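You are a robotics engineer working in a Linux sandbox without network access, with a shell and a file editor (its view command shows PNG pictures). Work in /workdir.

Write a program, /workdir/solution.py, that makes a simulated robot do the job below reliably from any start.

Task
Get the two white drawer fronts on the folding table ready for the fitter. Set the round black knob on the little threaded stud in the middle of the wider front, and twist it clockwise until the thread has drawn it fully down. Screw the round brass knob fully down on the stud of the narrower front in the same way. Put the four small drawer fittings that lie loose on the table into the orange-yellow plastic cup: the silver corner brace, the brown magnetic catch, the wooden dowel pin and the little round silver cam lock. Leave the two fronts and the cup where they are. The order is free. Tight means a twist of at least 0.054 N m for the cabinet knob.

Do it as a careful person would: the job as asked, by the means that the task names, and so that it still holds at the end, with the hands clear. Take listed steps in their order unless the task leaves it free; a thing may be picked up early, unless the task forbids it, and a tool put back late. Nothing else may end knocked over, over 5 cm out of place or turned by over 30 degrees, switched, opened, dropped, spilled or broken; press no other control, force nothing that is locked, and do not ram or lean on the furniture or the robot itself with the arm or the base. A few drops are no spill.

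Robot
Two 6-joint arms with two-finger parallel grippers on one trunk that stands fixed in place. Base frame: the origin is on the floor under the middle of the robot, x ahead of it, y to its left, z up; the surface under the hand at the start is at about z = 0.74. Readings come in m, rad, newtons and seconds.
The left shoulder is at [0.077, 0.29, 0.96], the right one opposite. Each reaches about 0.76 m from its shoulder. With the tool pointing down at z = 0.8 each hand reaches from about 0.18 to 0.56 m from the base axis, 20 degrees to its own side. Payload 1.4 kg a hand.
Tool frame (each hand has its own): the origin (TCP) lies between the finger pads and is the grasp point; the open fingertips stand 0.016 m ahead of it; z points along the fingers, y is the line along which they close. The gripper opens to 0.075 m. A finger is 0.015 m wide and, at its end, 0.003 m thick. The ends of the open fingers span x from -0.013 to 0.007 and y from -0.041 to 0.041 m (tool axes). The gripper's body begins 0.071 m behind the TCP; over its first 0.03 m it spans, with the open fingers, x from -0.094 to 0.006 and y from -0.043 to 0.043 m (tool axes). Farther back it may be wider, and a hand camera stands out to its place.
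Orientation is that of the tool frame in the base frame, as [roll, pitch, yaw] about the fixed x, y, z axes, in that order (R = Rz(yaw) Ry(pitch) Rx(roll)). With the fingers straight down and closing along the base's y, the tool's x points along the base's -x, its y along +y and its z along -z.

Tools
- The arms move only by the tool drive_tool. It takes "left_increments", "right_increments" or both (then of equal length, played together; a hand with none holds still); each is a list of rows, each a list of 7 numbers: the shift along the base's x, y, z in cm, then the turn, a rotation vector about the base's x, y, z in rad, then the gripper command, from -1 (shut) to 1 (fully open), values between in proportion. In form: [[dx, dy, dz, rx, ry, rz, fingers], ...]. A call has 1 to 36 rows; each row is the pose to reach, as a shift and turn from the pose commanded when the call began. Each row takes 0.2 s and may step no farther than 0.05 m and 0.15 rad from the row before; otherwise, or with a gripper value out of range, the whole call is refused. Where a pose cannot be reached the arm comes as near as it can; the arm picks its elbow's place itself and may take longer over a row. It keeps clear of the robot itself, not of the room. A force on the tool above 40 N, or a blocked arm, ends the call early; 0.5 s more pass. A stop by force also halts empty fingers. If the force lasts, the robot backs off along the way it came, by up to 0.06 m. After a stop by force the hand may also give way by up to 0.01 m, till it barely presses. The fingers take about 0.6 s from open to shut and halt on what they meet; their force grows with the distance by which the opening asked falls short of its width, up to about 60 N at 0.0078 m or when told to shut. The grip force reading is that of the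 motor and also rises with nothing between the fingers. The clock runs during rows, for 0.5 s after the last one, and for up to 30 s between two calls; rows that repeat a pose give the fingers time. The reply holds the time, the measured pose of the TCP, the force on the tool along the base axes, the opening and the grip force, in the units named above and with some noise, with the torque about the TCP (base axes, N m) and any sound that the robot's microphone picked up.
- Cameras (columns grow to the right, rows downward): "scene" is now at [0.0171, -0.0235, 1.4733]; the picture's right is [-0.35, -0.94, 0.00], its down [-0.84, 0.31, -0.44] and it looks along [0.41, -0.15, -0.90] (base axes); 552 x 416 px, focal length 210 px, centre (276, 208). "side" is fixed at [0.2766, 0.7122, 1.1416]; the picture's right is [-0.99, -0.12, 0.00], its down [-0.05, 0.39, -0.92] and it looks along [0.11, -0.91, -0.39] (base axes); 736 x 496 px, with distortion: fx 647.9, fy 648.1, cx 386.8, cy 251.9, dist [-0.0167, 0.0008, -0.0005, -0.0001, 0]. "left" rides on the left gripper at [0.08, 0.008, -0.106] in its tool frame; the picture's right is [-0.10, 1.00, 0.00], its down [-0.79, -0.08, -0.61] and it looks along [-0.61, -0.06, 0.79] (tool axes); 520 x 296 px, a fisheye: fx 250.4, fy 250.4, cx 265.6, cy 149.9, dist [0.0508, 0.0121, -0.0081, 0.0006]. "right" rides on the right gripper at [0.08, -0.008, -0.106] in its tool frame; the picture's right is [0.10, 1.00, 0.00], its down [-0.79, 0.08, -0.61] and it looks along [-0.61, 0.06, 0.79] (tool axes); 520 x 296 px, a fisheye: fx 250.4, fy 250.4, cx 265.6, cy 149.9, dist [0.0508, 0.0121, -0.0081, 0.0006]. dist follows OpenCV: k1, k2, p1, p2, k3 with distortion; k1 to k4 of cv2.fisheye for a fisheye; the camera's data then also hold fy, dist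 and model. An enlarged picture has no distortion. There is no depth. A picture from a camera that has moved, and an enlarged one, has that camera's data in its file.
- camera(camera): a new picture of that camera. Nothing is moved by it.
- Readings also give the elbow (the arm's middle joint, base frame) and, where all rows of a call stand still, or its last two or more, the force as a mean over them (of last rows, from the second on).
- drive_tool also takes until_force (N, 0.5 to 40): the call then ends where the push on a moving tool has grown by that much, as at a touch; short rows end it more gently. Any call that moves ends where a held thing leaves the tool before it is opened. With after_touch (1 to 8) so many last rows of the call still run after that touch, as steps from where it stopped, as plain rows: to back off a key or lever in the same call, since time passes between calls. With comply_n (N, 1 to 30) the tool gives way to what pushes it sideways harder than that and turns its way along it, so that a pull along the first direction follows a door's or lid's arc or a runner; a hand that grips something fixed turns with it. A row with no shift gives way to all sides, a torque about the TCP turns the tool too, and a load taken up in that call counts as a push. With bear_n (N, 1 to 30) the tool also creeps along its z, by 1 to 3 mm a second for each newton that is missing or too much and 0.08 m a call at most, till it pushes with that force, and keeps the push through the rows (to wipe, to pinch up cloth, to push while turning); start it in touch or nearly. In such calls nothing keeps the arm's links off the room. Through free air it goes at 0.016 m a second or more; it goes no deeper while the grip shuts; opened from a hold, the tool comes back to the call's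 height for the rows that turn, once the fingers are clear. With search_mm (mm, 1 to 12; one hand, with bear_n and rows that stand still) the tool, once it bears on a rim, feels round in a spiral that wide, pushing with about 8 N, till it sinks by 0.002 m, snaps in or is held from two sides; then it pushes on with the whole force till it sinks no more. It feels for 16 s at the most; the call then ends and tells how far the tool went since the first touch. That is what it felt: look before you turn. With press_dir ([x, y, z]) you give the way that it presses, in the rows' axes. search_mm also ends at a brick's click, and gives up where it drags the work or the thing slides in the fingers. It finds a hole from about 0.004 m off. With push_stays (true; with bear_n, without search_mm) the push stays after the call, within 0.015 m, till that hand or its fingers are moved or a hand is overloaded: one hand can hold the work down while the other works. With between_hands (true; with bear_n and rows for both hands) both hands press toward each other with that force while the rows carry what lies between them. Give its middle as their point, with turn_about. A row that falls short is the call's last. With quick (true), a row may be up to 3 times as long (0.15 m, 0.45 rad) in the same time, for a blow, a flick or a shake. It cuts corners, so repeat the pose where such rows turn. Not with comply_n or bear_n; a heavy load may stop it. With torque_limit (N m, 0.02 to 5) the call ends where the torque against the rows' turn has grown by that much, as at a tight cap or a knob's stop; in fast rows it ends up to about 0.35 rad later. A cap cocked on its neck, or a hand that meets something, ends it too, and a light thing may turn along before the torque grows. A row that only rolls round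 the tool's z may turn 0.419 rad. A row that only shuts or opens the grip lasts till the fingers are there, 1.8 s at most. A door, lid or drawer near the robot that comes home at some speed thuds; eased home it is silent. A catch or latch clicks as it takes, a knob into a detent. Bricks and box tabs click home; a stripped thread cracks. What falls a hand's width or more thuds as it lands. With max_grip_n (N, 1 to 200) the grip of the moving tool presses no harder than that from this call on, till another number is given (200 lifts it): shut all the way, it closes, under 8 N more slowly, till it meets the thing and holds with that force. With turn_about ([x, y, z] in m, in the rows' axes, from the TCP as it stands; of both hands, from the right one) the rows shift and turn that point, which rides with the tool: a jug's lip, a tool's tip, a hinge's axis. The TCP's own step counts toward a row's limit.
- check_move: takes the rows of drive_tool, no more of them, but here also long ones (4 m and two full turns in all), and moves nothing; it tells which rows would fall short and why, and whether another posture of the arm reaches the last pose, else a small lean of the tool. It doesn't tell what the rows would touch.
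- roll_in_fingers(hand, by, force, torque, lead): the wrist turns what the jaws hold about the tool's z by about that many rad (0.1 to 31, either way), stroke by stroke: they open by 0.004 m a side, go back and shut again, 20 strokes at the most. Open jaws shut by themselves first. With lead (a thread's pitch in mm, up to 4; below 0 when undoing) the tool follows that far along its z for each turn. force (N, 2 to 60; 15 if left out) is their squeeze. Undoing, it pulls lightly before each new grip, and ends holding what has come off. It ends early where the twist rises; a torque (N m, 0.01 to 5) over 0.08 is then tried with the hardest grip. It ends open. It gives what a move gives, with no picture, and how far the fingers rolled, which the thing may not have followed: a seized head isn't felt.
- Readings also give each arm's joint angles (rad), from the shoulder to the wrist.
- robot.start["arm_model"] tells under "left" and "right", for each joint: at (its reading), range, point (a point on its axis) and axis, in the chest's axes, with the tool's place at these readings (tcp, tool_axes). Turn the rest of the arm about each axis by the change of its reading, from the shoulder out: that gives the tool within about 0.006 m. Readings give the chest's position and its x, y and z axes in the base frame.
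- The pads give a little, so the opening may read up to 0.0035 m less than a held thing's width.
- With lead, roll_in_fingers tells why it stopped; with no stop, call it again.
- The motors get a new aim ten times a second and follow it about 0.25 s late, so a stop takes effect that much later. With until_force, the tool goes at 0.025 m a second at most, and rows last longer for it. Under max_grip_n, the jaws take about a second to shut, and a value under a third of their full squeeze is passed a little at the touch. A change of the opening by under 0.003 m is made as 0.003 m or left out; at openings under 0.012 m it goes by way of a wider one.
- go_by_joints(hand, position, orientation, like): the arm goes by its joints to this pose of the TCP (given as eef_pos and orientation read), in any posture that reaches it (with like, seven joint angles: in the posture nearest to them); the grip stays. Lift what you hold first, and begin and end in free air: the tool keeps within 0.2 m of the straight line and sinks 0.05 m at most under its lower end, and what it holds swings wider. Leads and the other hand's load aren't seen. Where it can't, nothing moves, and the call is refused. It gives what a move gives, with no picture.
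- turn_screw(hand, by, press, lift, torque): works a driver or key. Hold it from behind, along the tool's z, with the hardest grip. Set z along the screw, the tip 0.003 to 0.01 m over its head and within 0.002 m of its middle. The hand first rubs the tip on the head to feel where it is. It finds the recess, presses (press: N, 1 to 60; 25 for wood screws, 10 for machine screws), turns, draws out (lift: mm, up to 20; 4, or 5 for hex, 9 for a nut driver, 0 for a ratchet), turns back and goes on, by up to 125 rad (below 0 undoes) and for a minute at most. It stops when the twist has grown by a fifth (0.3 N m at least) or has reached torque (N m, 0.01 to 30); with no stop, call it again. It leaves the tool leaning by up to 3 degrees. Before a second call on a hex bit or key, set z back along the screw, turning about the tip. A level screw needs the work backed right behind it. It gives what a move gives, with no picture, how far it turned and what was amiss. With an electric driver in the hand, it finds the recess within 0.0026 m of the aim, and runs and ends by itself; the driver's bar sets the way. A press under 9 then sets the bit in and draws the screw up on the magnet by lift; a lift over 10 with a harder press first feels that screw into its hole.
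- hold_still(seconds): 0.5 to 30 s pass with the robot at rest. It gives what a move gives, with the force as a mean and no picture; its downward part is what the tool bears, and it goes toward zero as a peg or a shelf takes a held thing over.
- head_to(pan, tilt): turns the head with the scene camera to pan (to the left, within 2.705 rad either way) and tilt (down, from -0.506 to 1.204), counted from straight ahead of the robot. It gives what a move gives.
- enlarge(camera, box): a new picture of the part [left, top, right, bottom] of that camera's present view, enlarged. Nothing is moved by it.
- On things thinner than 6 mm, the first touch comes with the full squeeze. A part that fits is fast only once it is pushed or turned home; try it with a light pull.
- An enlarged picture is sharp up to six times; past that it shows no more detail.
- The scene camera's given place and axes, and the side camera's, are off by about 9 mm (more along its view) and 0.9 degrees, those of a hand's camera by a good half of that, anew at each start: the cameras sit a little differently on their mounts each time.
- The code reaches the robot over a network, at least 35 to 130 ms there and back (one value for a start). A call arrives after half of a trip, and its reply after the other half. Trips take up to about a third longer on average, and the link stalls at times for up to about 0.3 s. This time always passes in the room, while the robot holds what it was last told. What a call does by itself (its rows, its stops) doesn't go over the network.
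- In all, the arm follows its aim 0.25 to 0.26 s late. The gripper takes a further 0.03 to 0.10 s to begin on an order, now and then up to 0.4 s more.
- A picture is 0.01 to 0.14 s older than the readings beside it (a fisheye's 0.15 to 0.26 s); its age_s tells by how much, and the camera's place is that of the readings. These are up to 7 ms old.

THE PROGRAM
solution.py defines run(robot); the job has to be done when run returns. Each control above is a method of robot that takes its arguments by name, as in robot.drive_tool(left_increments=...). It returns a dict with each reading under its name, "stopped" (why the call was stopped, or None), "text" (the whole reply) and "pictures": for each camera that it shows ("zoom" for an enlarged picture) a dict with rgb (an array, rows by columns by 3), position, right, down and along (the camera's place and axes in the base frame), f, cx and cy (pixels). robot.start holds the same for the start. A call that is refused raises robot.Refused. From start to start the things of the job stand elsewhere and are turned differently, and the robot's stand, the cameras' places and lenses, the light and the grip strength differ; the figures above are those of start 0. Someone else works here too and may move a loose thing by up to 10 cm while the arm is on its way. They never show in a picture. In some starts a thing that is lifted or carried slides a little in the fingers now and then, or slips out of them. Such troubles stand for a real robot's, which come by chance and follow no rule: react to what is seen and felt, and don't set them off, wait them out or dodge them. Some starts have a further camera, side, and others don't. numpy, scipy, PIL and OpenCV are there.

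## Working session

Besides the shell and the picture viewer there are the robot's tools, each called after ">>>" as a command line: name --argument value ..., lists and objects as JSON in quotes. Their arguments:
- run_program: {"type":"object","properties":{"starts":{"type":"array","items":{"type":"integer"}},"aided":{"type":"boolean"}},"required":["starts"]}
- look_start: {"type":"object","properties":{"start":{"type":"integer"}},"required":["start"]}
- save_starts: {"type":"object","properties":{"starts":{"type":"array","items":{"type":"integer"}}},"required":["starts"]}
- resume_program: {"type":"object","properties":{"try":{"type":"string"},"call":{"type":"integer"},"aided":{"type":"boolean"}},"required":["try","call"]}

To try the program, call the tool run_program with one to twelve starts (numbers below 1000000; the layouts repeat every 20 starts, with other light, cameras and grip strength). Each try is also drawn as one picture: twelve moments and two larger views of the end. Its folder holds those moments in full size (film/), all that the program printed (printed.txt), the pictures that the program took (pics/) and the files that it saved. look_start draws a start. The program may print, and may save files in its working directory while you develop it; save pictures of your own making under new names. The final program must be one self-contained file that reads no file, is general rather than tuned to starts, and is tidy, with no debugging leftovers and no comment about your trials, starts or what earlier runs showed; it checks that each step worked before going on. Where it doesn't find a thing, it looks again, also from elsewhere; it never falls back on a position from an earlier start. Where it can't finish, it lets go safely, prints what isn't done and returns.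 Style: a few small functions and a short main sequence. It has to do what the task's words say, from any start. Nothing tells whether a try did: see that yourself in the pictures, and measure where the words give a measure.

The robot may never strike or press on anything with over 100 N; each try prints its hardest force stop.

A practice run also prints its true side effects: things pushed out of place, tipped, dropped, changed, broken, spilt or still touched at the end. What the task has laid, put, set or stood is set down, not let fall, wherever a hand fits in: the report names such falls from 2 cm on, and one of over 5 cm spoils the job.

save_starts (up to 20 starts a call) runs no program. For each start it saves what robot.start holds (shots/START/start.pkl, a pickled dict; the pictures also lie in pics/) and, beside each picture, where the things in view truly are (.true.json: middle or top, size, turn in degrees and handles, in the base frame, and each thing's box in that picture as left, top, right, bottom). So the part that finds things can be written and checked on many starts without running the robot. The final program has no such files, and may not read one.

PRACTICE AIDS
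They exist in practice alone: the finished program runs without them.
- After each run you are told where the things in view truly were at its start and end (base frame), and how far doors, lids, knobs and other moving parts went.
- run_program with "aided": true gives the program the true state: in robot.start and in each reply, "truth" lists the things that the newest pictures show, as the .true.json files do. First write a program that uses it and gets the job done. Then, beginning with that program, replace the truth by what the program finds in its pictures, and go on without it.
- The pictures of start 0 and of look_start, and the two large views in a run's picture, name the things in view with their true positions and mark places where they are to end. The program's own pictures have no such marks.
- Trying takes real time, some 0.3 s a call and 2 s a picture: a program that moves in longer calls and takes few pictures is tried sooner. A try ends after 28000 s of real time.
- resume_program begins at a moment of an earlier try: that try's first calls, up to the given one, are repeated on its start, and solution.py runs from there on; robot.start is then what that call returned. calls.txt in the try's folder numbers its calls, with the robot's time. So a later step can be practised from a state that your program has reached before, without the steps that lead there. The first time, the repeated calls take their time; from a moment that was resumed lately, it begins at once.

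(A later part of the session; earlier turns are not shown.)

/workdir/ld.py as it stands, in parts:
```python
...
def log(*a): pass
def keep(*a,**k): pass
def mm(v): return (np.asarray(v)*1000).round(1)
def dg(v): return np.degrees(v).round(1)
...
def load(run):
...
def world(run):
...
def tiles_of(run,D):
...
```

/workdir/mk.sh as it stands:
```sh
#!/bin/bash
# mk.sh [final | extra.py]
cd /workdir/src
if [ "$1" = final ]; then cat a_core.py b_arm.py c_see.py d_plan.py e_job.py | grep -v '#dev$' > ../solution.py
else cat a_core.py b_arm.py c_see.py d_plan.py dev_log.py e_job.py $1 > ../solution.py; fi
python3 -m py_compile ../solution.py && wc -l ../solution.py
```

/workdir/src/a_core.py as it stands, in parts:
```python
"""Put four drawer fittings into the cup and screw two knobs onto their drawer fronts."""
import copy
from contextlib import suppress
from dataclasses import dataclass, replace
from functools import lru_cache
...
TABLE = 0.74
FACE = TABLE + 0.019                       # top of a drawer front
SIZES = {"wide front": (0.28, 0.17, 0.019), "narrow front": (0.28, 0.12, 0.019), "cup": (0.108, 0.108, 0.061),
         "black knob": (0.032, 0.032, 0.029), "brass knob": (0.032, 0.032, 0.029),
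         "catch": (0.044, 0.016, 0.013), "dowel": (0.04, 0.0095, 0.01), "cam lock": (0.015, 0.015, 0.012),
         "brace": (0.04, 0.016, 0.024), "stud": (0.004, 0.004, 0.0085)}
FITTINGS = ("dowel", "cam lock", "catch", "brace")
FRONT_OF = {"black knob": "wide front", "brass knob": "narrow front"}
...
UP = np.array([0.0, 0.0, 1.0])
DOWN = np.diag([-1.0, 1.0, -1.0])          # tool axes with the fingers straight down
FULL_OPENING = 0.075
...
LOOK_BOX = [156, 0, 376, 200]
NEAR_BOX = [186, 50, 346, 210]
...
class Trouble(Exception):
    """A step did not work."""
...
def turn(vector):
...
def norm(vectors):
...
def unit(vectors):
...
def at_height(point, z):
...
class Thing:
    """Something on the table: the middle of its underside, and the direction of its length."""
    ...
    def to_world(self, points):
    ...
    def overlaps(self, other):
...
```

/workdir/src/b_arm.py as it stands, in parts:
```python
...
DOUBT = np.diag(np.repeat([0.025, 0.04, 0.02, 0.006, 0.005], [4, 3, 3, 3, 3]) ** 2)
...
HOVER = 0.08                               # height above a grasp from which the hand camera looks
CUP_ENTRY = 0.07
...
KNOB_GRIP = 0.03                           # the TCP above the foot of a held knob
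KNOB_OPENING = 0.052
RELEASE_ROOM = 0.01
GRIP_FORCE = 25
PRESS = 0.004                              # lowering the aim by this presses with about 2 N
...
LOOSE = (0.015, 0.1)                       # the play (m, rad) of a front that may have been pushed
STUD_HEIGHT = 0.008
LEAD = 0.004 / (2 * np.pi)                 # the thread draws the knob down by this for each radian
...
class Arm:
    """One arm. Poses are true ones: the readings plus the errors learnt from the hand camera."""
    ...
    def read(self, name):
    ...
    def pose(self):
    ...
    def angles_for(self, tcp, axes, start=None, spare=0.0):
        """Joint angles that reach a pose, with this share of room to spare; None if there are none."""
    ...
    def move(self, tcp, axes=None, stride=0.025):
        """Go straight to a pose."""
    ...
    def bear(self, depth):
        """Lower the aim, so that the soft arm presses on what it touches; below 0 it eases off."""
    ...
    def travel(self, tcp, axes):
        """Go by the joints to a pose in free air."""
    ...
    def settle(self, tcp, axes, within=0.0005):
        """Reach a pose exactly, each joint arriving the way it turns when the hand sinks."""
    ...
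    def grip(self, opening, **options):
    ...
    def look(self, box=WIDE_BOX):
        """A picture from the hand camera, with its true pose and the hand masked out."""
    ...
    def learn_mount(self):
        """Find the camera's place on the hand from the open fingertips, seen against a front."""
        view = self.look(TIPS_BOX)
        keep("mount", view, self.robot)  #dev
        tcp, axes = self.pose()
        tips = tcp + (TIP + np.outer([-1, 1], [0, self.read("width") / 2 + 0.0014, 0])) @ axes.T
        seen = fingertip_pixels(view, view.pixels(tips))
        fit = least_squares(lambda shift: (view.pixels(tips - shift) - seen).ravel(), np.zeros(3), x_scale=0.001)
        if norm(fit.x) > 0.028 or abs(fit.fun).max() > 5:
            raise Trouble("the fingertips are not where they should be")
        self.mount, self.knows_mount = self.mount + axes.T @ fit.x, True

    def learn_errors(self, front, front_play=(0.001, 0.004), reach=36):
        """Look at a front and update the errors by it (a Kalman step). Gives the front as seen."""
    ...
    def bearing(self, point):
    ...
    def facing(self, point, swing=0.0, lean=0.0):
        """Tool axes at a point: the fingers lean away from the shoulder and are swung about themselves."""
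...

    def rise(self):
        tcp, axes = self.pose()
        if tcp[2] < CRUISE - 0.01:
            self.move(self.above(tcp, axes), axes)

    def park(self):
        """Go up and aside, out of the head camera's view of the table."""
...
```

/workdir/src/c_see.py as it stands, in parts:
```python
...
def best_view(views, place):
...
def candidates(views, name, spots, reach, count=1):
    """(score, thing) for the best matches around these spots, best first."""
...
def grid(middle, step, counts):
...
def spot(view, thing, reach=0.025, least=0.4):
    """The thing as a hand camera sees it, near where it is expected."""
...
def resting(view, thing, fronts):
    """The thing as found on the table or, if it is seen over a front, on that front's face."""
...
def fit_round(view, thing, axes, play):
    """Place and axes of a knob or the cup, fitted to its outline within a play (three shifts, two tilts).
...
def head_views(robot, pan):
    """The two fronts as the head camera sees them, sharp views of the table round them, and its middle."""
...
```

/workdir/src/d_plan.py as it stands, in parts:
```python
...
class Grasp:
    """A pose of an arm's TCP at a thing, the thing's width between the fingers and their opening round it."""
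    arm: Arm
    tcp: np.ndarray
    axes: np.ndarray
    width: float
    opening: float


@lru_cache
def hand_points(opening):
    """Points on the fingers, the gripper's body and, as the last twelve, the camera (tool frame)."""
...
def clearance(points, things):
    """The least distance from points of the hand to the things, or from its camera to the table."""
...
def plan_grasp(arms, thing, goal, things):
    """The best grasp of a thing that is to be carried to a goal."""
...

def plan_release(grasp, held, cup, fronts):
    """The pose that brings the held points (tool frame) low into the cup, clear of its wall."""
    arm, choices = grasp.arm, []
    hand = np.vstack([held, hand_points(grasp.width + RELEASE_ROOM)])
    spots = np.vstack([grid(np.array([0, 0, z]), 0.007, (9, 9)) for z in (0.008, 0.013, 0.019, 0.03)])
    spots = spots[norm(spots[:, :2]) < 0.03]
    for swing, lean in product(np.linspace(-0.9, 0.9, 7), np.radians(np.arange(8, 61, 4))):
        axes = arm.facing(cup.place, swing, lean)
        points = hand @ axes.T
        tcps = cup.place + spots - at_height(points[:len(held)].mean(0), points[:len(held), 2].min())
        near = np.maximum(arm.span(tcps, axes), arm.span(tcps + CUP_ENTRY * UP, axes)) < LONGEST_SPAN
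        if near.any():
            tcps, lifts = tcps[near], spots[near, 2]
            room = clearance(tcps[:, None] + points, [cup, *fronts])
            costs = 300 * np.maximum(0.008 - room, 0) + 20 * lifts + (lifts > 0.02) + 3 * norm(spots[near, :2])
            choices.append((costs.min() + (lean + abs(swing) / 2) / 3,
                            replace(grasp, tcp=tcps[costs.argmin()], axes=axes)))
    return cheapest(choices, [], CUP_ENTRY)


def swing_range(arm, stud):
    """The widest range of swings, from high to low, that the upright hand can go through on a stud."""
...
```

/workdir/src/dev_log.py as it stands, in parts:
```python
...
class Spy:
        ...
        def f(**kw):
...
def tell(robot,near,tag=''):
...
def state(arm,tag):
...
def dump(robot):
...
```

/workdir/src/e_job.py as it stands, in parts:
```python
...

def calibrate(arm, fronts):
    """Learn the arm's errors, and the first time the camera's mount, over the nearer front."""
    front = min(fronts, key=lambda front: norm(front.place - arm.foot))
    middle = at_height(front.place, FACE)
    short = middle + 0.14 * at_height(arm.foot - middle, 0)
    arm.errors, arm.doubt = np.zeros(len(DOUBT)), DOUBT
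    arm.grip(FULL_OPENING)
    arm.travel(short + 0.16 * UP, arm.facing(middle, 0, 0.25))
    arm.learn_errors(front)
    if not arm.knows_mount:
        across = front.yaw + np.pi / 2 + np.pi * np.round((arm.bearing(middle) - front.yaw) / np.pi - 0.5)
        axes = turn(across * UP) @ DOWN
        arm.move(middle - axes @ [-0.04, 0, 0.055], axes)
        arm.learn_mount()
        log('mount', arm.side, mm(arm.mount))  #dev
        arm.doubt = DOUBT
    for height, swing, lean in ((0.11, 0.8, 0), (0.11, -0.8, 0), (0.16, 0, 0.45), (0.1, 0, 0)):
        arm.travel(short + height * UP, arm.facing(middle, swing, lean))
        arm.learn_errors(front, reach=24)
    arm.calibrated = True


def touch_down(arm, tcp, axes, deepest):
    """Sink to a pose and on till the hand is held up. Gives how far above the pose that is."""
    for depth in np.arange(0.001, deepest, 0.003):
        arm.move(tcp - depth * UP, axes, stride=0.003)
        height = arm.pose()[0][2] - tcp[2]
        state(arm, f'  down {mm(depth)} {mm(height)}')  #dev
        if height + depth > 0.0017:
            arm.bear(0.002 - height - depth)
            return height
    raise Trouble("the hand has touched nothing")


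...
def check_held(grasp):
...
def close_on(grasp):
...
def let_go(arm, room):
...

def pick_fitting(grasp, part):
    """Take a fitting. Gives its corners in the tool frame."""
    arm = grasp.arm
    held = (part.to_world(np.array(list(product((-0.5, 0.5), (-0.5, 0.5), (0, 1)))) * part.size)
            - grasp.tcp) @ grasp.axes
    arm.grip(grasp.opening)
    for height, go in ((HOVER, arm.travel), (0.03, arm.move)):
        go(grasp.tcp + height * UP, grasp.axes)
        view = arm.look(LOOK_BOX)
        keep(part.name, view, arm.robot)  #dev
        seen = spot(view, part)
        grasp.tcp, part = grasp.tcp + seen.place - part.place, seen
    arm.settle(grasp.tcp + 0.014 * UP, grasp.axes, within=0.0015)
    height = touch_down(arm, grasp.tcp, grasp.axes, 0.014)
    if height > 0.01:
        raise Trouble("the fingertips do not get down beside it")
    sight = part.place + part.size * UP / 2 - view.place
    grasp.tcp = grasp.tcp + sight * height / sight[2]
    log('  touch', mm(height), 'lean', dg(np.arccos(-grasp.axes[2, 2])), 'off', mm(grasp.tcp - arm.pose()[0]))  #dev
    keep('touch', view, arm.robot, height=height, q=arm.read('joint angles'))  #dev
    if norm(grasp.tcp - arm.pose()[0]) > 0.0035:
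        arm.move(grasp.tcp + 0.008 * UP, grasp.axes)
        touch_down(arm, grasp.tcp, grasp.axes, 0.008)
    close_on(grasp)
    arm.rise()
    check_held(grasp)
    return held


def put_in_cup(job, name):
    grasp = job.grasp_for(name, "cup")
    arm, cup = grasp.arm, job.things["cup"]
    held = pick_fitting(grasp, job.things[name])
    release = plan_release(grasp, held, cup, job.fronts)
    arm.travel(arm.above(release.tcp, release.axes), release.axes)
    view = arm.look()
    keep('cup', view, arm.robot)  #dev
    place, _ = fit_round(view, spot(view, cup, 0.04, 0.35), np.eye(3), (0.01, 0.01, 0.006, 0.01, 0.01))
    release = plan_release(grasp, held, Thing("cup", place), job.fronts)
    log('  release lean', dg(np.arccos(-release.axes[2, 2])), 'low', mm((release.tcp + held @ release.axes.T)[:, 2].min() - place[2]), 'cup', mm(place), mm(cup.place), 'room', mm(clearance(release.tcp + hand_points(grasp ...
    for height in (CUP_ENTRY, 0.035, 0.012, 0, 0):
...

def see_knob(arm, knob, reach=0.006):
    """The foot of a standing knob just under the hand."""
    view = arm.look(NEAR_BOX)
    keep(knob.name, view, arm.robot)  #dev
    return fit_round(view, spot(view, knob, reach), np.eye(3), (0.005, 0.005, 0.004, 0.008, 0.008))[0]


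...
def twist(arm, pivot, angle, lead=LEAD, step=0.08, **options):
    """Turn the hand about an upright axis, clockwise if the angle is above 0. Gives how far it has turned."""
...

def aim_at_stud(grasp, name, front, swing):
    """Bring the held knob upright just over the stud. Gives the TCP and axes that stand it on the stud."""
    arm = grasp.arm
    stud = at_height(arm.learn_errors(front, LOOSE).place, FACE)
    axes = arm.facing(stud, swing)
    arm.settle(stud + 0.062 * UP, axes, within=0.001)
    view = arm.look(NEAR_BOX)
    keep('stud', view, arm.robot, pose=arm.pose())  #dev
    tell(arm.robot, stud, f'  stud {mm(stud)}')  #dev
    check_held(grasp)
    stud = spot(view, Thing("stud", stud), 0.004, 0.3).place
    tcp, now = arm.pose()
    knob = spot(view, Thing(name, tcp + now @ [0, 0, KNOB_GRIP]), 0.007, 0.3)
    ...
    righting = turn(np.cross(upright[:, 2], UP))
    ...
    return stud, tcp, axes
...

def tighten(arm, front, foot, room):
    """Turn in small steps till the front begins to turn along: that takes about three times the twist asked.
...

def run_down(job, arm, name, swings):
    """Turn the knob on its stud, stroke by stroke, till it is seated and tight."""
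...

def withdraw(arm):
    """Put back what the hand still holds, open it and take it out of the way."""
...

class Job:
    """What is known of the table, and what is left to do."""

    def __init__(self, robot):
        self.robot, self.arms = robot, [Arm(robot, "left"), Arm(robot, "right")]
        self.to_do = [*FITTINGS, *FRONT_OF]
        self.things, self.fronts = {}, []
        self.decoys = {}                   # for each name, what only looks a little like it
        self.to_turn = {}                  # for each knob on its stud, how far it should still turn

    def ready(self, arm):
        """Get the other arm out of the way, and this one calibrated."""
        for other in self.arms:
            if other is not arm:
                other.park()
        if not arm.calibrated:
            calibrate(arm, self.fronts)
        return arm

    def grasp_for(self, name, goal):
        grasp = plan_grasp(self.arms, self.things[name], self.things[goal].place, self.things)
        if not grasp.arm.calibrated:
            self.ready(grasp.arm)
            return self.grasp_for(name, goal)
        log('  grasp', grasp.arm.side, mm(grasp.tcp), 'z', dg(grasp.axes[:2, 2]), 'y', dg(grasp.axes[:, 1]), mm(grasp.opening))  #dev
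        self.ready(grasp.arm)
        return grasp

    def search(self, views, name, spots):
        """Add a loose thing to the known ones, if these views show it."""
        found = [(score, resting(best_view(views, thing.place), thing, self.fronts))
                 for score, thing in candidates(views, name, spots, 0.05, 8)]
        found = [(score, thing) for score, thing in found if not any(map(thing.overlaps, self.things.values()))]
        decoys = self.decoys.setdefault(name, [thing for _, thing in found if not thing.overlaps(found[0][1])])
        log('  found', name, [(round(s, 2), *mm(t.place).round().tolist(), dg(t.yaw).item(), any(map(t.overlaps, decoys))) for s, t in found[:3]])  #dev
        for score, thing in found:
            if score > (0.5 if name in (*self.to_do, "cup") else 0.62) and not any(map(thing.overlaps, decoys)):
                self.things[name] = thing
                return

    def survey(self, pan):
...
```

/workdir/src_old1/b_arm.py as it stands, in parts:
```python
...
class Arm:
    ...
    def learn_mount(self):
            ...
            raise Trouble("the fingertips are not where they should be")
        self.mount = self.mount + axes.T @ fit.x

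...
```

```bash
cd /workdir && python3 - <<'E'
def sub(f,a,b,n=1):
    s=open(f).read(); assert s.count(a)>=1,(f,a); assert n==0 or s.count(a)==n,(f,a,s.count(a)); open(f,'w').write(s.replace(a,b))
def between(f,a,b,new):
    s=open(f).read(); i=s.index(a); j=s.index(b,i) if b else len(s); open(f,'w').write(s[:i]+new+s[j:])
A,B,C,D,J=['src/%s.py'%n for n in ('a_core','b_arm','c_see','d_plan','e_job')]
sub(B,'self.mount, self.knows_mount = self.mount + axes.T @ fit.x, True','self.mount = self.mount + axes.T @ fit.x')
between(J,'def calibrate','def touch_down','''def calibrate(arm, fronts):
    """Learn the arm's errors from views of both fronts, and the first time the camera's mount."""
    front, other = sorted(fronts, key=lambda front: norm(front.place - arm.foot))
    middle = at_height(front.place, FACE)
    short = middle + 0.14 * at_height(arm.foot - middle, 0)
    arm.errors, arm.doubt = np.zeros(len(DOUBT)), DOUBT
    arm.grip(FULL_OPENING)
    arm.travel(short + 0.16 * UP, arm.facing(middle, 0, 0.25))
    arm.learn_errors(front)
    if not arm.knows_mount:
        across = front.yaw + np.pi / 2 + np.pi * np.round((arm.bearing(middle) - front.yaw) / np.pi - 0.5)
        axes = turn(across * UP) @ DOWN
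        arm.move(middle - axes @ [-0.04, 0, 0.055], axes)
        arm.learn_mount()
        log('mount', arm.side, mm(arm.mount))  #dev
        arm.doubt = DOUBT
    for height, swing, lean in ((0.11, 0.8, 0), (0.11, -0.8, 0), (0.1, 0, 0), (0.16, 0, 0.45)):
        arm.travel(short + height * UP, arm.facing(middle, swing, lean))
        arm.learn_errors(front, reach=24)
    arm.view_from_afar(other.place)
    arm.learn_errors(other)
    arm.knows_mount = arm.calibrated = True


''')
sub(B,'''    def rise(self):''','''    def view_from_afar(self, point):
        """Go to where the hand camera overlooks the table round a point."""
        towards = at_height(point - self.foot, 0)
        distance = norm(towards)
        tcp = at_height(self.foot + towards * min(0.86, 0.5 / distance), TABLE + 0.17)
        self.travel(tcp, self.facing(point, 0, np.clip(1.7 * (distance - 0.3), 0, 0.6)))

    def rise(self):''')
between(J,'def pick_fitting','def see_knob','''def pick_fitting(grasp, part):
    arm = grasp.arm
    arm.grip(grasp.opening)
    for height, go in ((HOVER, arm.travel), (0.03, arm.move)):
        go(grasp.tcp + height * UP, grasp.axes)
        view = arm.look(LOOK_BOX)
        keep(part.name, view, arm.robot)  #dev
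        seen = spot(view, part)
        grasp.tcp, part = grasp.tcp + seen.place - part.place, seen
    arm.settle(grasp.tcp + 0.016 * UP, grasp.axes, within=0.0015)
    height = touch_down(arm, grasp.tcp, grasp.axes, 0.016)
    if height > 0.014:
        raise Trouble("the fingertips do not get down beside it")
    sight = part.place + part.size * UP / 2 - view.place
    corners = part.to_world(np.array(list(product((-0.5, 0.5), (-0.5, 0.5), (0, 1)))) * part.size)
    grasp.corners, grasp.tcp = (corners - grasp.tcp) @ grasp.axes, grasp.tcp + sight * height / sight[2]
    log('  touch', mm(height), 'lean', dg(np.arccos(-grasp.axes[2, 2])), 'off', mm(grasp.tcp - arm.pose()[0]))  #dev
    keep('touch', view, arm.robot, height=height, q=arm.read('joint angles'))  #dev
    if norm(grasp.tcp - arm.pose()[0]) > 0.0035:
        arm.move(grasp.tcp + 0.008 * UP, grasp.axes)
        touch_down(arm, grasp.tcp, grasp.axes, 0.008)
    close_on(grasp)
    arm.rise()
    check_held(grasp)


def lower(arm, tcp, axes):
    """Sink in short steps to a pose, or till the hand rests on something. Gives how far above the pose it ends."""
    heights = [np.inf, np.inf, arm.pose()[0][2] - tcp[2]]
    while heights[-1] > 0.002 and heights[-3] - heights[-1] > 0.002:
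        arm.move(tcp + max(heights[-1] - 0.004, 0) * UP, axes)
        heights.append(arm.pose()[0][2] - tcp[2])
        state(arm, f'  in cup {mm(arm.pose()[0] - tcp)}')  #dev
    return heights[-1]


def put_in_cup(job, name):
    grasp = job.take(name, "cup")
    arm, cup = grasp.arm, job.things["cup"]
    release = plan_release(grasp, cup, job.fronts)
    back = 0.1 * max(np.arccos(-release.axes[2, 2]) - 0.3, 0) * unit(arm.foot - release.tcp)
    arm.travel(arm.above(release.tcp + back, release.axes), release.axes)
    view = arm.look()
    keep('cup', view, arm.robot)  #dev
    place, _ = fit_round(view, spot(view, cup, 0.04, 0.35), np.eye(3), (0.01, 0.01, 0.006, 0, 0))
    release = plan_release(grasp, Thing("cup", place), job.fronts)
    log('  release lean', dg(np.arccos(-release.axes[2, 2])), 'low', mm((release.tcp + grasp.corners @ release.axes.T)[:, 2].min() - place[2]), 'cup', mm(place), mm(cup.place), 'room', mm(clearance(release.tcp + hand_points(grasp.width + RELEASE_ROOM) @ release.axes.T, [Thing('cup', place)])))  #dev
    for height in (CUP_ENTRY + 0.015, CUP_ENTRY, 0.05, 0.035):
        check_held(grasp)
        if arm.pose()[0][2] > release.tcp[2] + height:
            arm.move(release.tcp + height * UP, release.axes, stride=0.012)
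    lower(arm, release.tcp, release.axes)
    check_held(grasp)
    if (arm.pose()[0] + grasp.corners @ release.axes.T)[:, 2].min() > place[2] + 0.046:
        raise Trouble("the hand does not get into the cup")
    arm.look(); tell(arm.robot, place, '  ')  #dev
    let_go(arm, RELEASE_ROOM)
    arm.move(release.tcp + CUP_ENTRY * UP, release.axes)
    arm.rise()


''')
sub(J,'(0.005, 0.005, 0.004, 0.008, 0.008)','(0.005, 0.005, 0.004, 0.008, 0.008)')
sub(D,'    opening: float\n','    opening: float\n    corners: np.ndarray = None             # of the thing once it is held (tool frame)\n')
sub(D,'''def plan_release(grasp, held, cup, fronts):
    """The pose that brings the held points (tool frame) low into the cup, clear of its wall."""
    arm, choices = grasp.arm, []
''','''def plan_release(grasp, cup, fronts):
    """The pose that brings a held fitting low into the cup, clear of its wall."""
    arm, held, choices = grasp.arm, grasp.corners, []
''')
between(J,'def aim_at_stud','def tighten','''def held_knob(grasp, name, view):
    """The foot and the upright axis of the knob in the fingers."""
    check_held(grasp)
    tcp, axes = grasp.arm.pose()
    knob = spot(view, Thing(name, tcp + axes @ [0, 0, KNOB_GRIP]), 0.007, 0.3)
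    foot, knob_axes = fit_round(view, knob, axes @ DOWN, (0.004, 0.002, 0.004, 0.015, 0.1))
    log('  in hand', mm((foot - tcp) @ axes), dg((axes.T @ knob_axes)[:2, 2]), 'tcp', mm(tcp))  #dev
    return foot, knob_axes[:, 2]


def set_on_stud(grasp, name, front, swing):
    """Stand the held knob upright on its stud. Gives the stud's place."""
    arm, above = grasp.arm, at_height(front.place, FACE + 0.075)
    arm.travel(above, arm.facing(above, swing))
    stud = at_height(arm.learn_errors(front, LOOSE).place, FACE)
    arm.settle(stud + 0.062 * UP, arm.facing(stud, swing), within=0.001)
    view = arm.look(NEAR_BOX)
    keep('stud', view, arm.robot, pose=arm.pose())  #dev
    tell(arm.robot, stud, f'  stud {mm(stud)}')  #dev
    stud = spot(view, Thing("stud", stud), 0.004, 0.3).place
    foot, upright = held_knob(grasp, name, view)
    for _ in range(3):
        tcp, axes = arm.pose()
        righting = turn(np.cross(upright, UP))
        tcp, axes = stud + STUD_HEIGHT * UP + righting @ (tcp - foot), righting @ axes
        arm.settle(tcp + 0.005 * UP, axes, within=0.0004)
        foot, upright = held_knob(grasp, name, arm.look(NEAR_BOX))
        tell(arm.robot, stud, f'  over {mm(foot - stud)}')  #dev
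        if norm((foot - stud)[:2]) < 0.0015:
            touch_down(arm, tcp, axes, 0.006)
            check_held(grasp)
            return stud
    raise Trouble("the knob does not stay over the stud")


def see_on_stud(arm, name, front):
    """The front, the foot of the knob on its stud and the gap between them."""
    front = arm.learn_errors(front, LOOSE)
    foot = see_knob(arm, Thing(name, at_height(front.place, FACE + STUD_HEIGHT / 2)), 0.012)
    off = (foot - front.place) @ turn(front.yaw * UP) - front.size * UP
    tell(arm.robot, foot, f'  gap {mm(off[2])} foot {mm(foot)} front {mm(front.place)} {dg(front.yaw)}')  #dev
    if abs(off[0]) > 0.015 or abs(off[1]) > 0.006:
        raise Trouble("the knob is not on its stud")
    return Thing(front.name, at_height(foot, TABLE), front.yaw), foot, off[2]


def grip_again(arm, name, front, swing):
    """Take the knob on its stud with the hand swung back. Gives what see_on_stud does."""
    arm.grip(KNOB_OPENING)
    tcp, axes = arm.pose()
    back = arm.facing(tcp).T @ axes
    twist(arm, tcp, np.arctan2(-back[1, 0], back[0, 0]) - swing, lead=0, step=0.12)
    front, foot, gap = see_on_stud(arm, name, front)
    grasp = Grasp(arm, foot + KNOB_GRIP * UP, arm.facing(foot, swing), SIZES[name][1], KNOB_OPENING)
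    arm.settle(grasp.tcp, grasp.axes, within=0.0007)
    arm.grip(0, max_grip_n=GRIP_FORCE)
    check_held(grasp)
    return front, foot, gap


''')
between(J,'def run_down','def withdraw','''def run_down(arm, name, front, swings, to_turn):
    """Turn the knob on its stud, stroke by stroke, till it is seated and tight."""
    stroke = swings[0] - swings[1] - 0.05
    for _ in range(int(18 / stroke) + 2):
        front, foot, gap = grip_again(arm, name, front, swings[0])
        log('  to turn', round(to_turn, 2), round(gap / LEAD, 2))  #dev
        to_turn = np.clip(to_turn, gap / LEAD - 1.8, gap / LEAD + 1.5)
        arm.bear(PRESS)
        turned = twist(arm, foot, min(stroke, to_turn - 0.15), torque_limit=0.05) if to_turn > 0.25 else 0
        state(arm, f'  stroke {turned:.2f}')  #dev
        tight = False
        if turned < stroke - 0.1 and to_turn - turned < 1.5:
            tight, more = tighten(arm, front, foot, min(stroke - turned, 1.0))
            turned += more
        to_turn -= turned
        arm.bear(-PRESS)
        if tight:
            arm.grip(KNOB_OPENING)
            front, _, gap = see_on_stud(arm, name, front)
            if gap < 0.003:
                return
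    raise Trouble("the knob does not get tight")


def screw_on(job, name):
    front = job.things[FRONT_OF[name]]
    stud = at_height(front.place, FACE)
    if norm((job.things[name].place - stud)[:2]) < 0.015:
        arm = job.ready(min(job.arms, key=lambda arm: norm(stud - arm.foot)))
        swings, to_turn = swing_range(arm, stud), 0
        arm.grip(KNOB_OPENING)
        for height, go in ((0.1, arm.travel), (0.055, arm.move)):
            go(stud + height * UP, arm.facing(stud, swings[0]))
    else:
        grasp = job.take(name, front.name)
        arm, swings = grasp.arm, swing_range(grasp.arm, stud)
        log('  swings', swings)  #dev
        stud = set_on_stud(grasp, name, front, swings[0])
        arm.bear(PRESS)
        arm.load = None
        job.on_stud.add(name)
        arm.look(NEAR_BOX); tell(arm.robot, stud, '  pressed'); state(arm, '  pressed')  #dev
        to_turn = STUD_HEIGHT / LEAD - twist(arm, stud, swings[0] - swings[1] - 0.1)
        arm.look(NEAR_BOX); tell(arm.robot, stud, '  turned'); state(arm, '  turned')  #dev
        arm.bear(-PRESS)
    run_down(arm, name, front, swings, to_turn)
    arm.rise()


''')
between(J,'class Job',None,'''class Job:
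    """What is known of the table, and what is left to do."""

    def __init__(self, robot):
        self.robot, self.arms = robot, [Arm(robot, "left"), Arm(robot, "right")]
        self.to_do, self.failures, self.on_stud = [*FITTINGS, *FRONT_OF], Counter(), set()
        self.things, self.fronts = {}, []
        self.rivals = {}                   # for each name, what else looked a little like it
        self.doubts = []                   # (thing, penalty) for what was tried in vain or cannot be the real one

    def at_hand(self):
        """What is in sight and not done, in order; what has failed twice waits for the others."""
        names = [name for name in (*FITTINGS, *FRONT_OF) if name in self.things and self.failures[name] < 5]
        return sorted(names, key=lambda name: self.failures[name] // 2)

    def ready(self, arm):
        """Get the other arm out of the way, and this one calibrated."""
        for other in self.arms:
            if other is not arm:
                other.park()
        if not arm.calibrated:
            calibrate(arm, self.fronts)
        return arm

    def take(self, name, goal):
        """Pick a thing up with the arm that best takes it to a goal. Gives the grasp."""
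        thing = self.things[name]
        grasp = plan_grasp(self.arms, thing, self.things[goal].place, self.things)
        if not grasp.arm.calibrated:
            self.ready(grasp.arm)
            return self.take(name, goal)
        log('  grasp', grasp.arm.side, mm(grasp.tcp), 'z', dg(grasp.axes[:2, 2]), 'y', dg(grasp.axes[:, 1]), mm(grasp.opening))  #dev
        self.ready(grasp.arm)
        self.doubts.append((thing, 0.15))
        (pick_fitting if name in FITTINGS else pick_knob)(grasp, thing)
        self.doubts[-1:] = [(rival, 0.3) for rival in self.rivals[name]]
        return grasp

    def search(self, views, name, spots):
        """Add a loose thing to the known ones, if these views show it."""
        found = []
        for score, thing in candidates(views, name, spots, 0.05, 8):
            thing = resting(best_view(views, thing.place), thing, self.fronts)
            penalties = [penalty for other, penalty in self.doubts if other.name == name and thing.overlaps(other)]
            in_reach = name == "cup" or any(norm((thing.place - arm.foot)[:2]) < 0.7 for arm in self.arms)
            if in_reach and not any(map(thing.overlaps, self.things.values())):
                found.append((score - sum(penalties), thing))
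        log('  found', name, [(round(s, 2), *mm(t.place).round().tolist(), dg(t.yaw).item()) for s, t in sorted(found, key=lambda p: -p[0])[:3]])  #dev
        score, best = max(found, key=lambda pair: pair[0], default=(0, None))
        if score > (0.42 if name in (*self.to_do, "cup") else 0.62):
            self.things[name] = best
            self.rivals[name] = [thing for _, thing in found if not thing.overlaps(best)]

    def survey(self, pan):
        """Find with the head camera what is on the table, and so also that the fittings done have left it."""
        for arm in self.arms:
            arm.park()
        self.fronts, tiles, middle = head_views(self.robot, pan)
        self.things = {front.name: front for front in self.fronts}
        for name in ("cup", *FRONT_OF, "catch", "brace", "dowel", "cam lock"):
            if name not in FRONT_OF or name in self.to_do:
                self.search(tiles, name, grid(middle, 0.09, (7, 9)))
        for name in self.on_stud.intersection(self.to_do).difference(self.things):
            self.things[name] = Thing(name, at_height(self.things[FRONT_OF[name]].place, FACE))
        if "cup" not in self.things:
            raise Trouble("the cup is not in sight")

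    def look_closer(self):
        """Look for what is missing with the hand cameras, over the cup and the fronts."""
        for arm, thing in product(self.arms, (self.things["cup"], *self.fronts)):
            missing = [name for name in self.to_do if name not in self.things]
            if missing:
                self.ready(arm).view_from_afar(thing.place)
                view = arm.look()
                keep('closer', view, arm.robot)  #dev
                for name in missing:
                    self.search([view], name, grid(thing.place, 0.09, (5, 5)))


def run(robot):
    robot = Spy(robot); t0 = time.time()  #dev
    job = Job(robot)
    for pan in (0, 0, 0.15, -0.15) * 3:
        name = "survey"
        try:
            job.survey(pan)
            job.look_closer()
            if not job.at_hand() and set(job.to_do) <= set(job.things):
                break
            for name in job.at_hand():
                log('==', name, robot.n, round(time.time() - t0), max(a.reading['time'] for a in job.arms))  #dev
                (put_in_cup if name in FITTINGS else screw_on)(job, name)
                job.to_do = [other for other in job.to_do if other != name]
                del job.things[name]
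        except (Trouble, robot.Refused) as trouble:
            print(f"{name}: {trouble}")
            log('TROUBLE', name, trouble, robot.n)  #dev
            job.failures[name] += 1
            for arm in job.arms:
                withdraw(arm)
        finally:  #dev
            dump(robot)  #dev
    for arm in job.arms:
        withdraw(arm)
    print(f"Not done: {', '.join(job.to_do)}." if job.to_do else "Done.")
    log('END', job.to_do, round(time.time() - t0))  #dev
''')
sub(A,'import copy\n','import copy\nfrom collections import Counter\n')
E
./mk.sh; cat t_det.py | head -40
```

```text
1228 ../solution.py
from ld import *
import time,sys
R={}
for run in sorted(glob.glob(sys.argv[1] if len(sys.argv)>1 else 'runs/00[68]*')):
    D=load(run); W=world(run); vs=tiles_of(run,D)
    mid=(W['wide front'].place+W['narrow front'].place)/2
    t=time.time(); s=''
    v=D[0]['v']; m=v.on_level(v.centre,TABLE)
    for n in FRONT_OF.values():
        c=candidates([v],n,grid(m,0.16,(3,5)),0.09); s+=f" {c[0][0]:.2f} {mm(c[0][1].place-W[n].place)[:2]} {dg(c[0][1].yaw)}"
    R.setdefault('fronts',[]).append(s+f' {time.time()-t:.1f}s')
    for n in ('cam lock','brace','catch','dowel','black knob','brass knob','cup'):
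        t=time.time(); s=''
        for tag,c in [('S',candidates(vs,n,grid(mid+[0.04,0,0],0.09,(7,9)),0.05,6))]+[('H',candidates([d['v']],n,[W[n].place],0.025)) for d in D if d['tag']==n and n!='cup'][:2]:
            tr=[x for x in c if norm(x[1].place-W[n].place)<0.02]; fa=[x for x in c if norm(x[1].place-W[n].place)>=0.02]
            s+=f" {tag} "+(f"{tr[0][0]:.2f} ({np.degrees(tr[0][1].yaw):.0f})" if tr else 'none')+(f" f{fa[0][0]:.2f}@{fa[0][1].place[0]-W['cup'].place[0]+.56:.2f},{fa[0][1].place[1]-W['cup'].place[1]-.01:.2f}" if fa else '')
        R.setdefault(n,[]).append(s+f' {time.time()-t:.1f}s')
for n in R: print(n); print('\n'.join(R[n]))
```

```bash
cd /workdir && python3 - <<'E'
def sub(f,a,b,n=1):
    s=open(f).read(); assert s.count(a)>=1,(f,a); assert n==0 or s.count(a)==n,(f,a,s.count(a)); open(f,'w').write(s.replace(a,b))
def between(f,a,b,new):
    s=open(f).read(); i=s.index(a); j=s.index(b,i) if b else len(s); open(f,'w').write(s[:i]+new+s[j:])
A,B,C,D,J=['src/%s.py'%n for n in ('a_core','b_arm','c_see','d_plan','e_job')]
between(J,'def lower','def put_in_cup','''def lower(arm, tcp, axes):
    """Sink in short steps to a pose, or till the hand or its load rests on something."""
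    height, stalls = arm.pose()[0][2] - tcp[2], 0
    while stalls < 3 and height > 0.002 + 0.005 * stalls:
        arm.move(tcp + max(height - 0.004, 0) * UP, axes)
        before, height = height, arm.pose()[0][2] - tcp[2]
        stalls = stalls + 1 if before - height < 0.001 else 0
        state(arm, f'  in cup {mm(arm.pose()[0] - tcp)}')  #dev


''')
sub(J,'''    view = arm.look()
    keep('cup', view, arm.robot)  #dev
''','''    view = arm.look()
    keep('cup', view, arm.robot)  #dev
    check_held(grasp)
''')
sub(J,'''    for height in (CUP_ENTRY + 0.015, CUP_ENTRY, 0.05, 0.035):
        check_held(grasp)
        if''','''    for height in (CUP_ENTRY, 0.05, 0.035):
        if''')
sub(J,'''    lower(arm, release.tcp, release.axes)
    check_held(grasp)
''','''    lower(arm, release.tcp, release.axes)
''')
E
./mk.sh; cat > t_a.py <<'E'
from ld import *
import types
exec(open('src/e_job.py').read())
for run in ('runs/010_start21','runs/010_start32','runs/010_start34','runs/010_start36','runs/010_start22'):
    st=pickle.load(open(run+'/start.pkl','rb')); W=world(run)
    for side in ('left','right'):
        arm=Arm(types.SimpleNamespace(start=st),side); s=''
        for n in ('wide front','narrow front','cup'):
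            def tr(tcp,axes):
                global s
                s+=f" | {n} d {norm((W[n].place-arm.foot)[:2]):.2f} lean {np.arccos(-axes[2,2]):.2f} {arm.angles_for(tcp,axes,spare=1) is not None}"
            arm.travel=tr; arm.view_from_afar(W[n].place)
        print(run[-2:],side,s)
for run in sorted(glob.glob('runs/010_*')):
    D=load(run); W=world(run); vs=tiles_of(run,D); st=pickle.load(open(run+'/start.pkl','rb'))
    job=Job(types.SimpleNamespace(start=st)); job.fronts=[W['wide front'],W['narrow front']]; job.things={f.name:f for f in job.fronts}
    mid=(W['wide front'].place+W['narrow front'].place)/2+[.04,0,0]; out=[]
    def log(*a):
        if a[0]=='  found': out.append(a[1][:5]+' '+'/'.join(f'{x[0]:.2f}' for x in a[2][:2])+('' if a[2] and norm(np.array(a[2][0][1:3])/1000-W[a[1]].place[:2])<.012 else ' WRONG'))
    for n in ("cup", *FRONT_OF, "catch", "brace", "dowel", "cam lock"): job.search(vs,n,grid(mid,0.09,(7,9)))
    print(run[-2:],' | '.join(out))
E
python3 t_a.py
```

```text
1227 ../solution.py
21 left  | wide front d 0.57 lean 0.46 True | narrow front d 0.41 lean 0.18 True | cup d 0.61 lean 0.52 True
21 right  | wide front d 0.44 lean 0.24 True | narrow front d 0.63 lean 0.55 True | cup d 0.65 lean 0.59 True
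32 left  | wide front d 0.61 lean 0.52 True | narrow front d 0.45 lean 0.26 True | cup d 0.65 lean 0.60 True
32 right  | wide front d 0.49 lean 0.32 True | narrow front d 0.66 lean 0.60 True | cup d 0.69 lean 0.60 True
34 left  | wide front d 0.69 lean 0.60 True | narrow front d 0.47 lean 0.29 True | cup d 0.69 lean 0.60 True
34 right  | wide front d 0.40 lean 0.17 True | narrow front d 0.52 lean 0.37 True | cup d 0.58 lean 0.48 True
36 left  | wide front d 0.64 lean 0.57 True | narrow front d 0.39 lean 0.15 True | cup d 0.61 lean 0.52 True
36 right  | wide front d 0.30 lean 0.00 True | narrow front d 0.45 lean 0.25 True | cup d 0.49 lean 0.32 True
22 left  | wide front d 0.58 lean 0.47 True | narrow front d 0.38 lean 0.13 True | cup d 0.59 lean 0.49 True
22 right  | wide front d 0.38 lean 0.13 True | narrow front d 0.56 lean 0.44 True | cup d 0.58 lean 0.47 True
21 cup 0.82/0.82 WRONG | black 0.87/0.24 WRONG | brass 0.79/0.27 | catch 0.77/0.77 WRONG | brace 0.65/0.44 WRONG | dowel 0.95/0.40 WRONG | cam l 0.71/0.31 WRONG
22 cup 0.67/0.64 WRONG | black 0.84/0.22 | brass 0.76/0.19 | catch 0.71/0.64 WRONG | brace 0.74/0.51 WRONG | dowel 0.86/0.85 WRONG | cam l 0.52/0.44 WRONG
23 cup 0.84/0.83 | black 0.85/0.27 | brass 0.78/0.21 | catch 0.70/0.69 | brace 0.75/0.50 | dowel 0.99/0.57 | cam l 0.65/0.31 WRONG
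25 cup 0.77/0.76 | black 0.85/0.27 | brass 0.86/0.30 | catch 0.82/0.58 | brace 0.72/0.43 | dowel 0.98/0.59 | cam l 0.57/0.38
26 cup 0.69/0.68 | black 0.84/0.22 | brass 0.83/0.24 | catch 0.91/0.85 WRONG | brace 0.65/0.41 WRONG | dowel 0.95/0.51 | cam l 0.51/0.32
27 cup 0.69/0.68 | black 0.85/0.30 | brass 0.84/0.25 | catch 0.73/0.71 | brace 0.69/0.52 | dowel 0.98/0.48 | cam l 0.77/0.28
28 cup 0.79/0.79 WRONG | black 0.85/0.23 | brass 0.82/0.23 WRONG | catch 0.82/0.78 WRONG | brace 0.70/0.43 WRONG | dowel 0.96/0.53 WRONG | cam l 0.54/0.35 WRONG
32 cup 0.75/0.74 | black 0.78/0.33 | brass 0.74/0.18 | catch 0.72/0.64 | brace 0.57/0.41 | dowel 0.80/0.37 | cam l 0.71/0.33
33 cup 0.71/0.71 | black 0.81/0.32 | brass 0.83/0.21 | catch 0.69/0.67 | brace 0.63/0.46 | dowel 1.00/0.37 | cam l 0.70/0.30
34 cup 0.69/0.69 WRONG | black 0.83/0.36 WRONG | brass 0.84/0.83 WRONG | catch 0.81/0.81 WRONG | brace 0.72/0.72 WRONG | dowel 0.98/0.98 WRONG | cam l 0.60/0.31 WRONG
36 cup 0.68/0.67 WRONG | black 0.84/0.31 WRONG | brass 0.81/0.19 | catch 0.67/0.67 WRONG | brace 0.67/0.46 WRONG | dowel 0.93/0.56 WRONG | cam l 0.77/0.32 WRONG
39 cup 0.66/0.66 | black 0.78/0.25 | brass 0.84/0.22 | catch 0.70/0.52 | brace 0.79/0.43 | dowel 0.91/0.90 | cam l 0.72/0.29
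```

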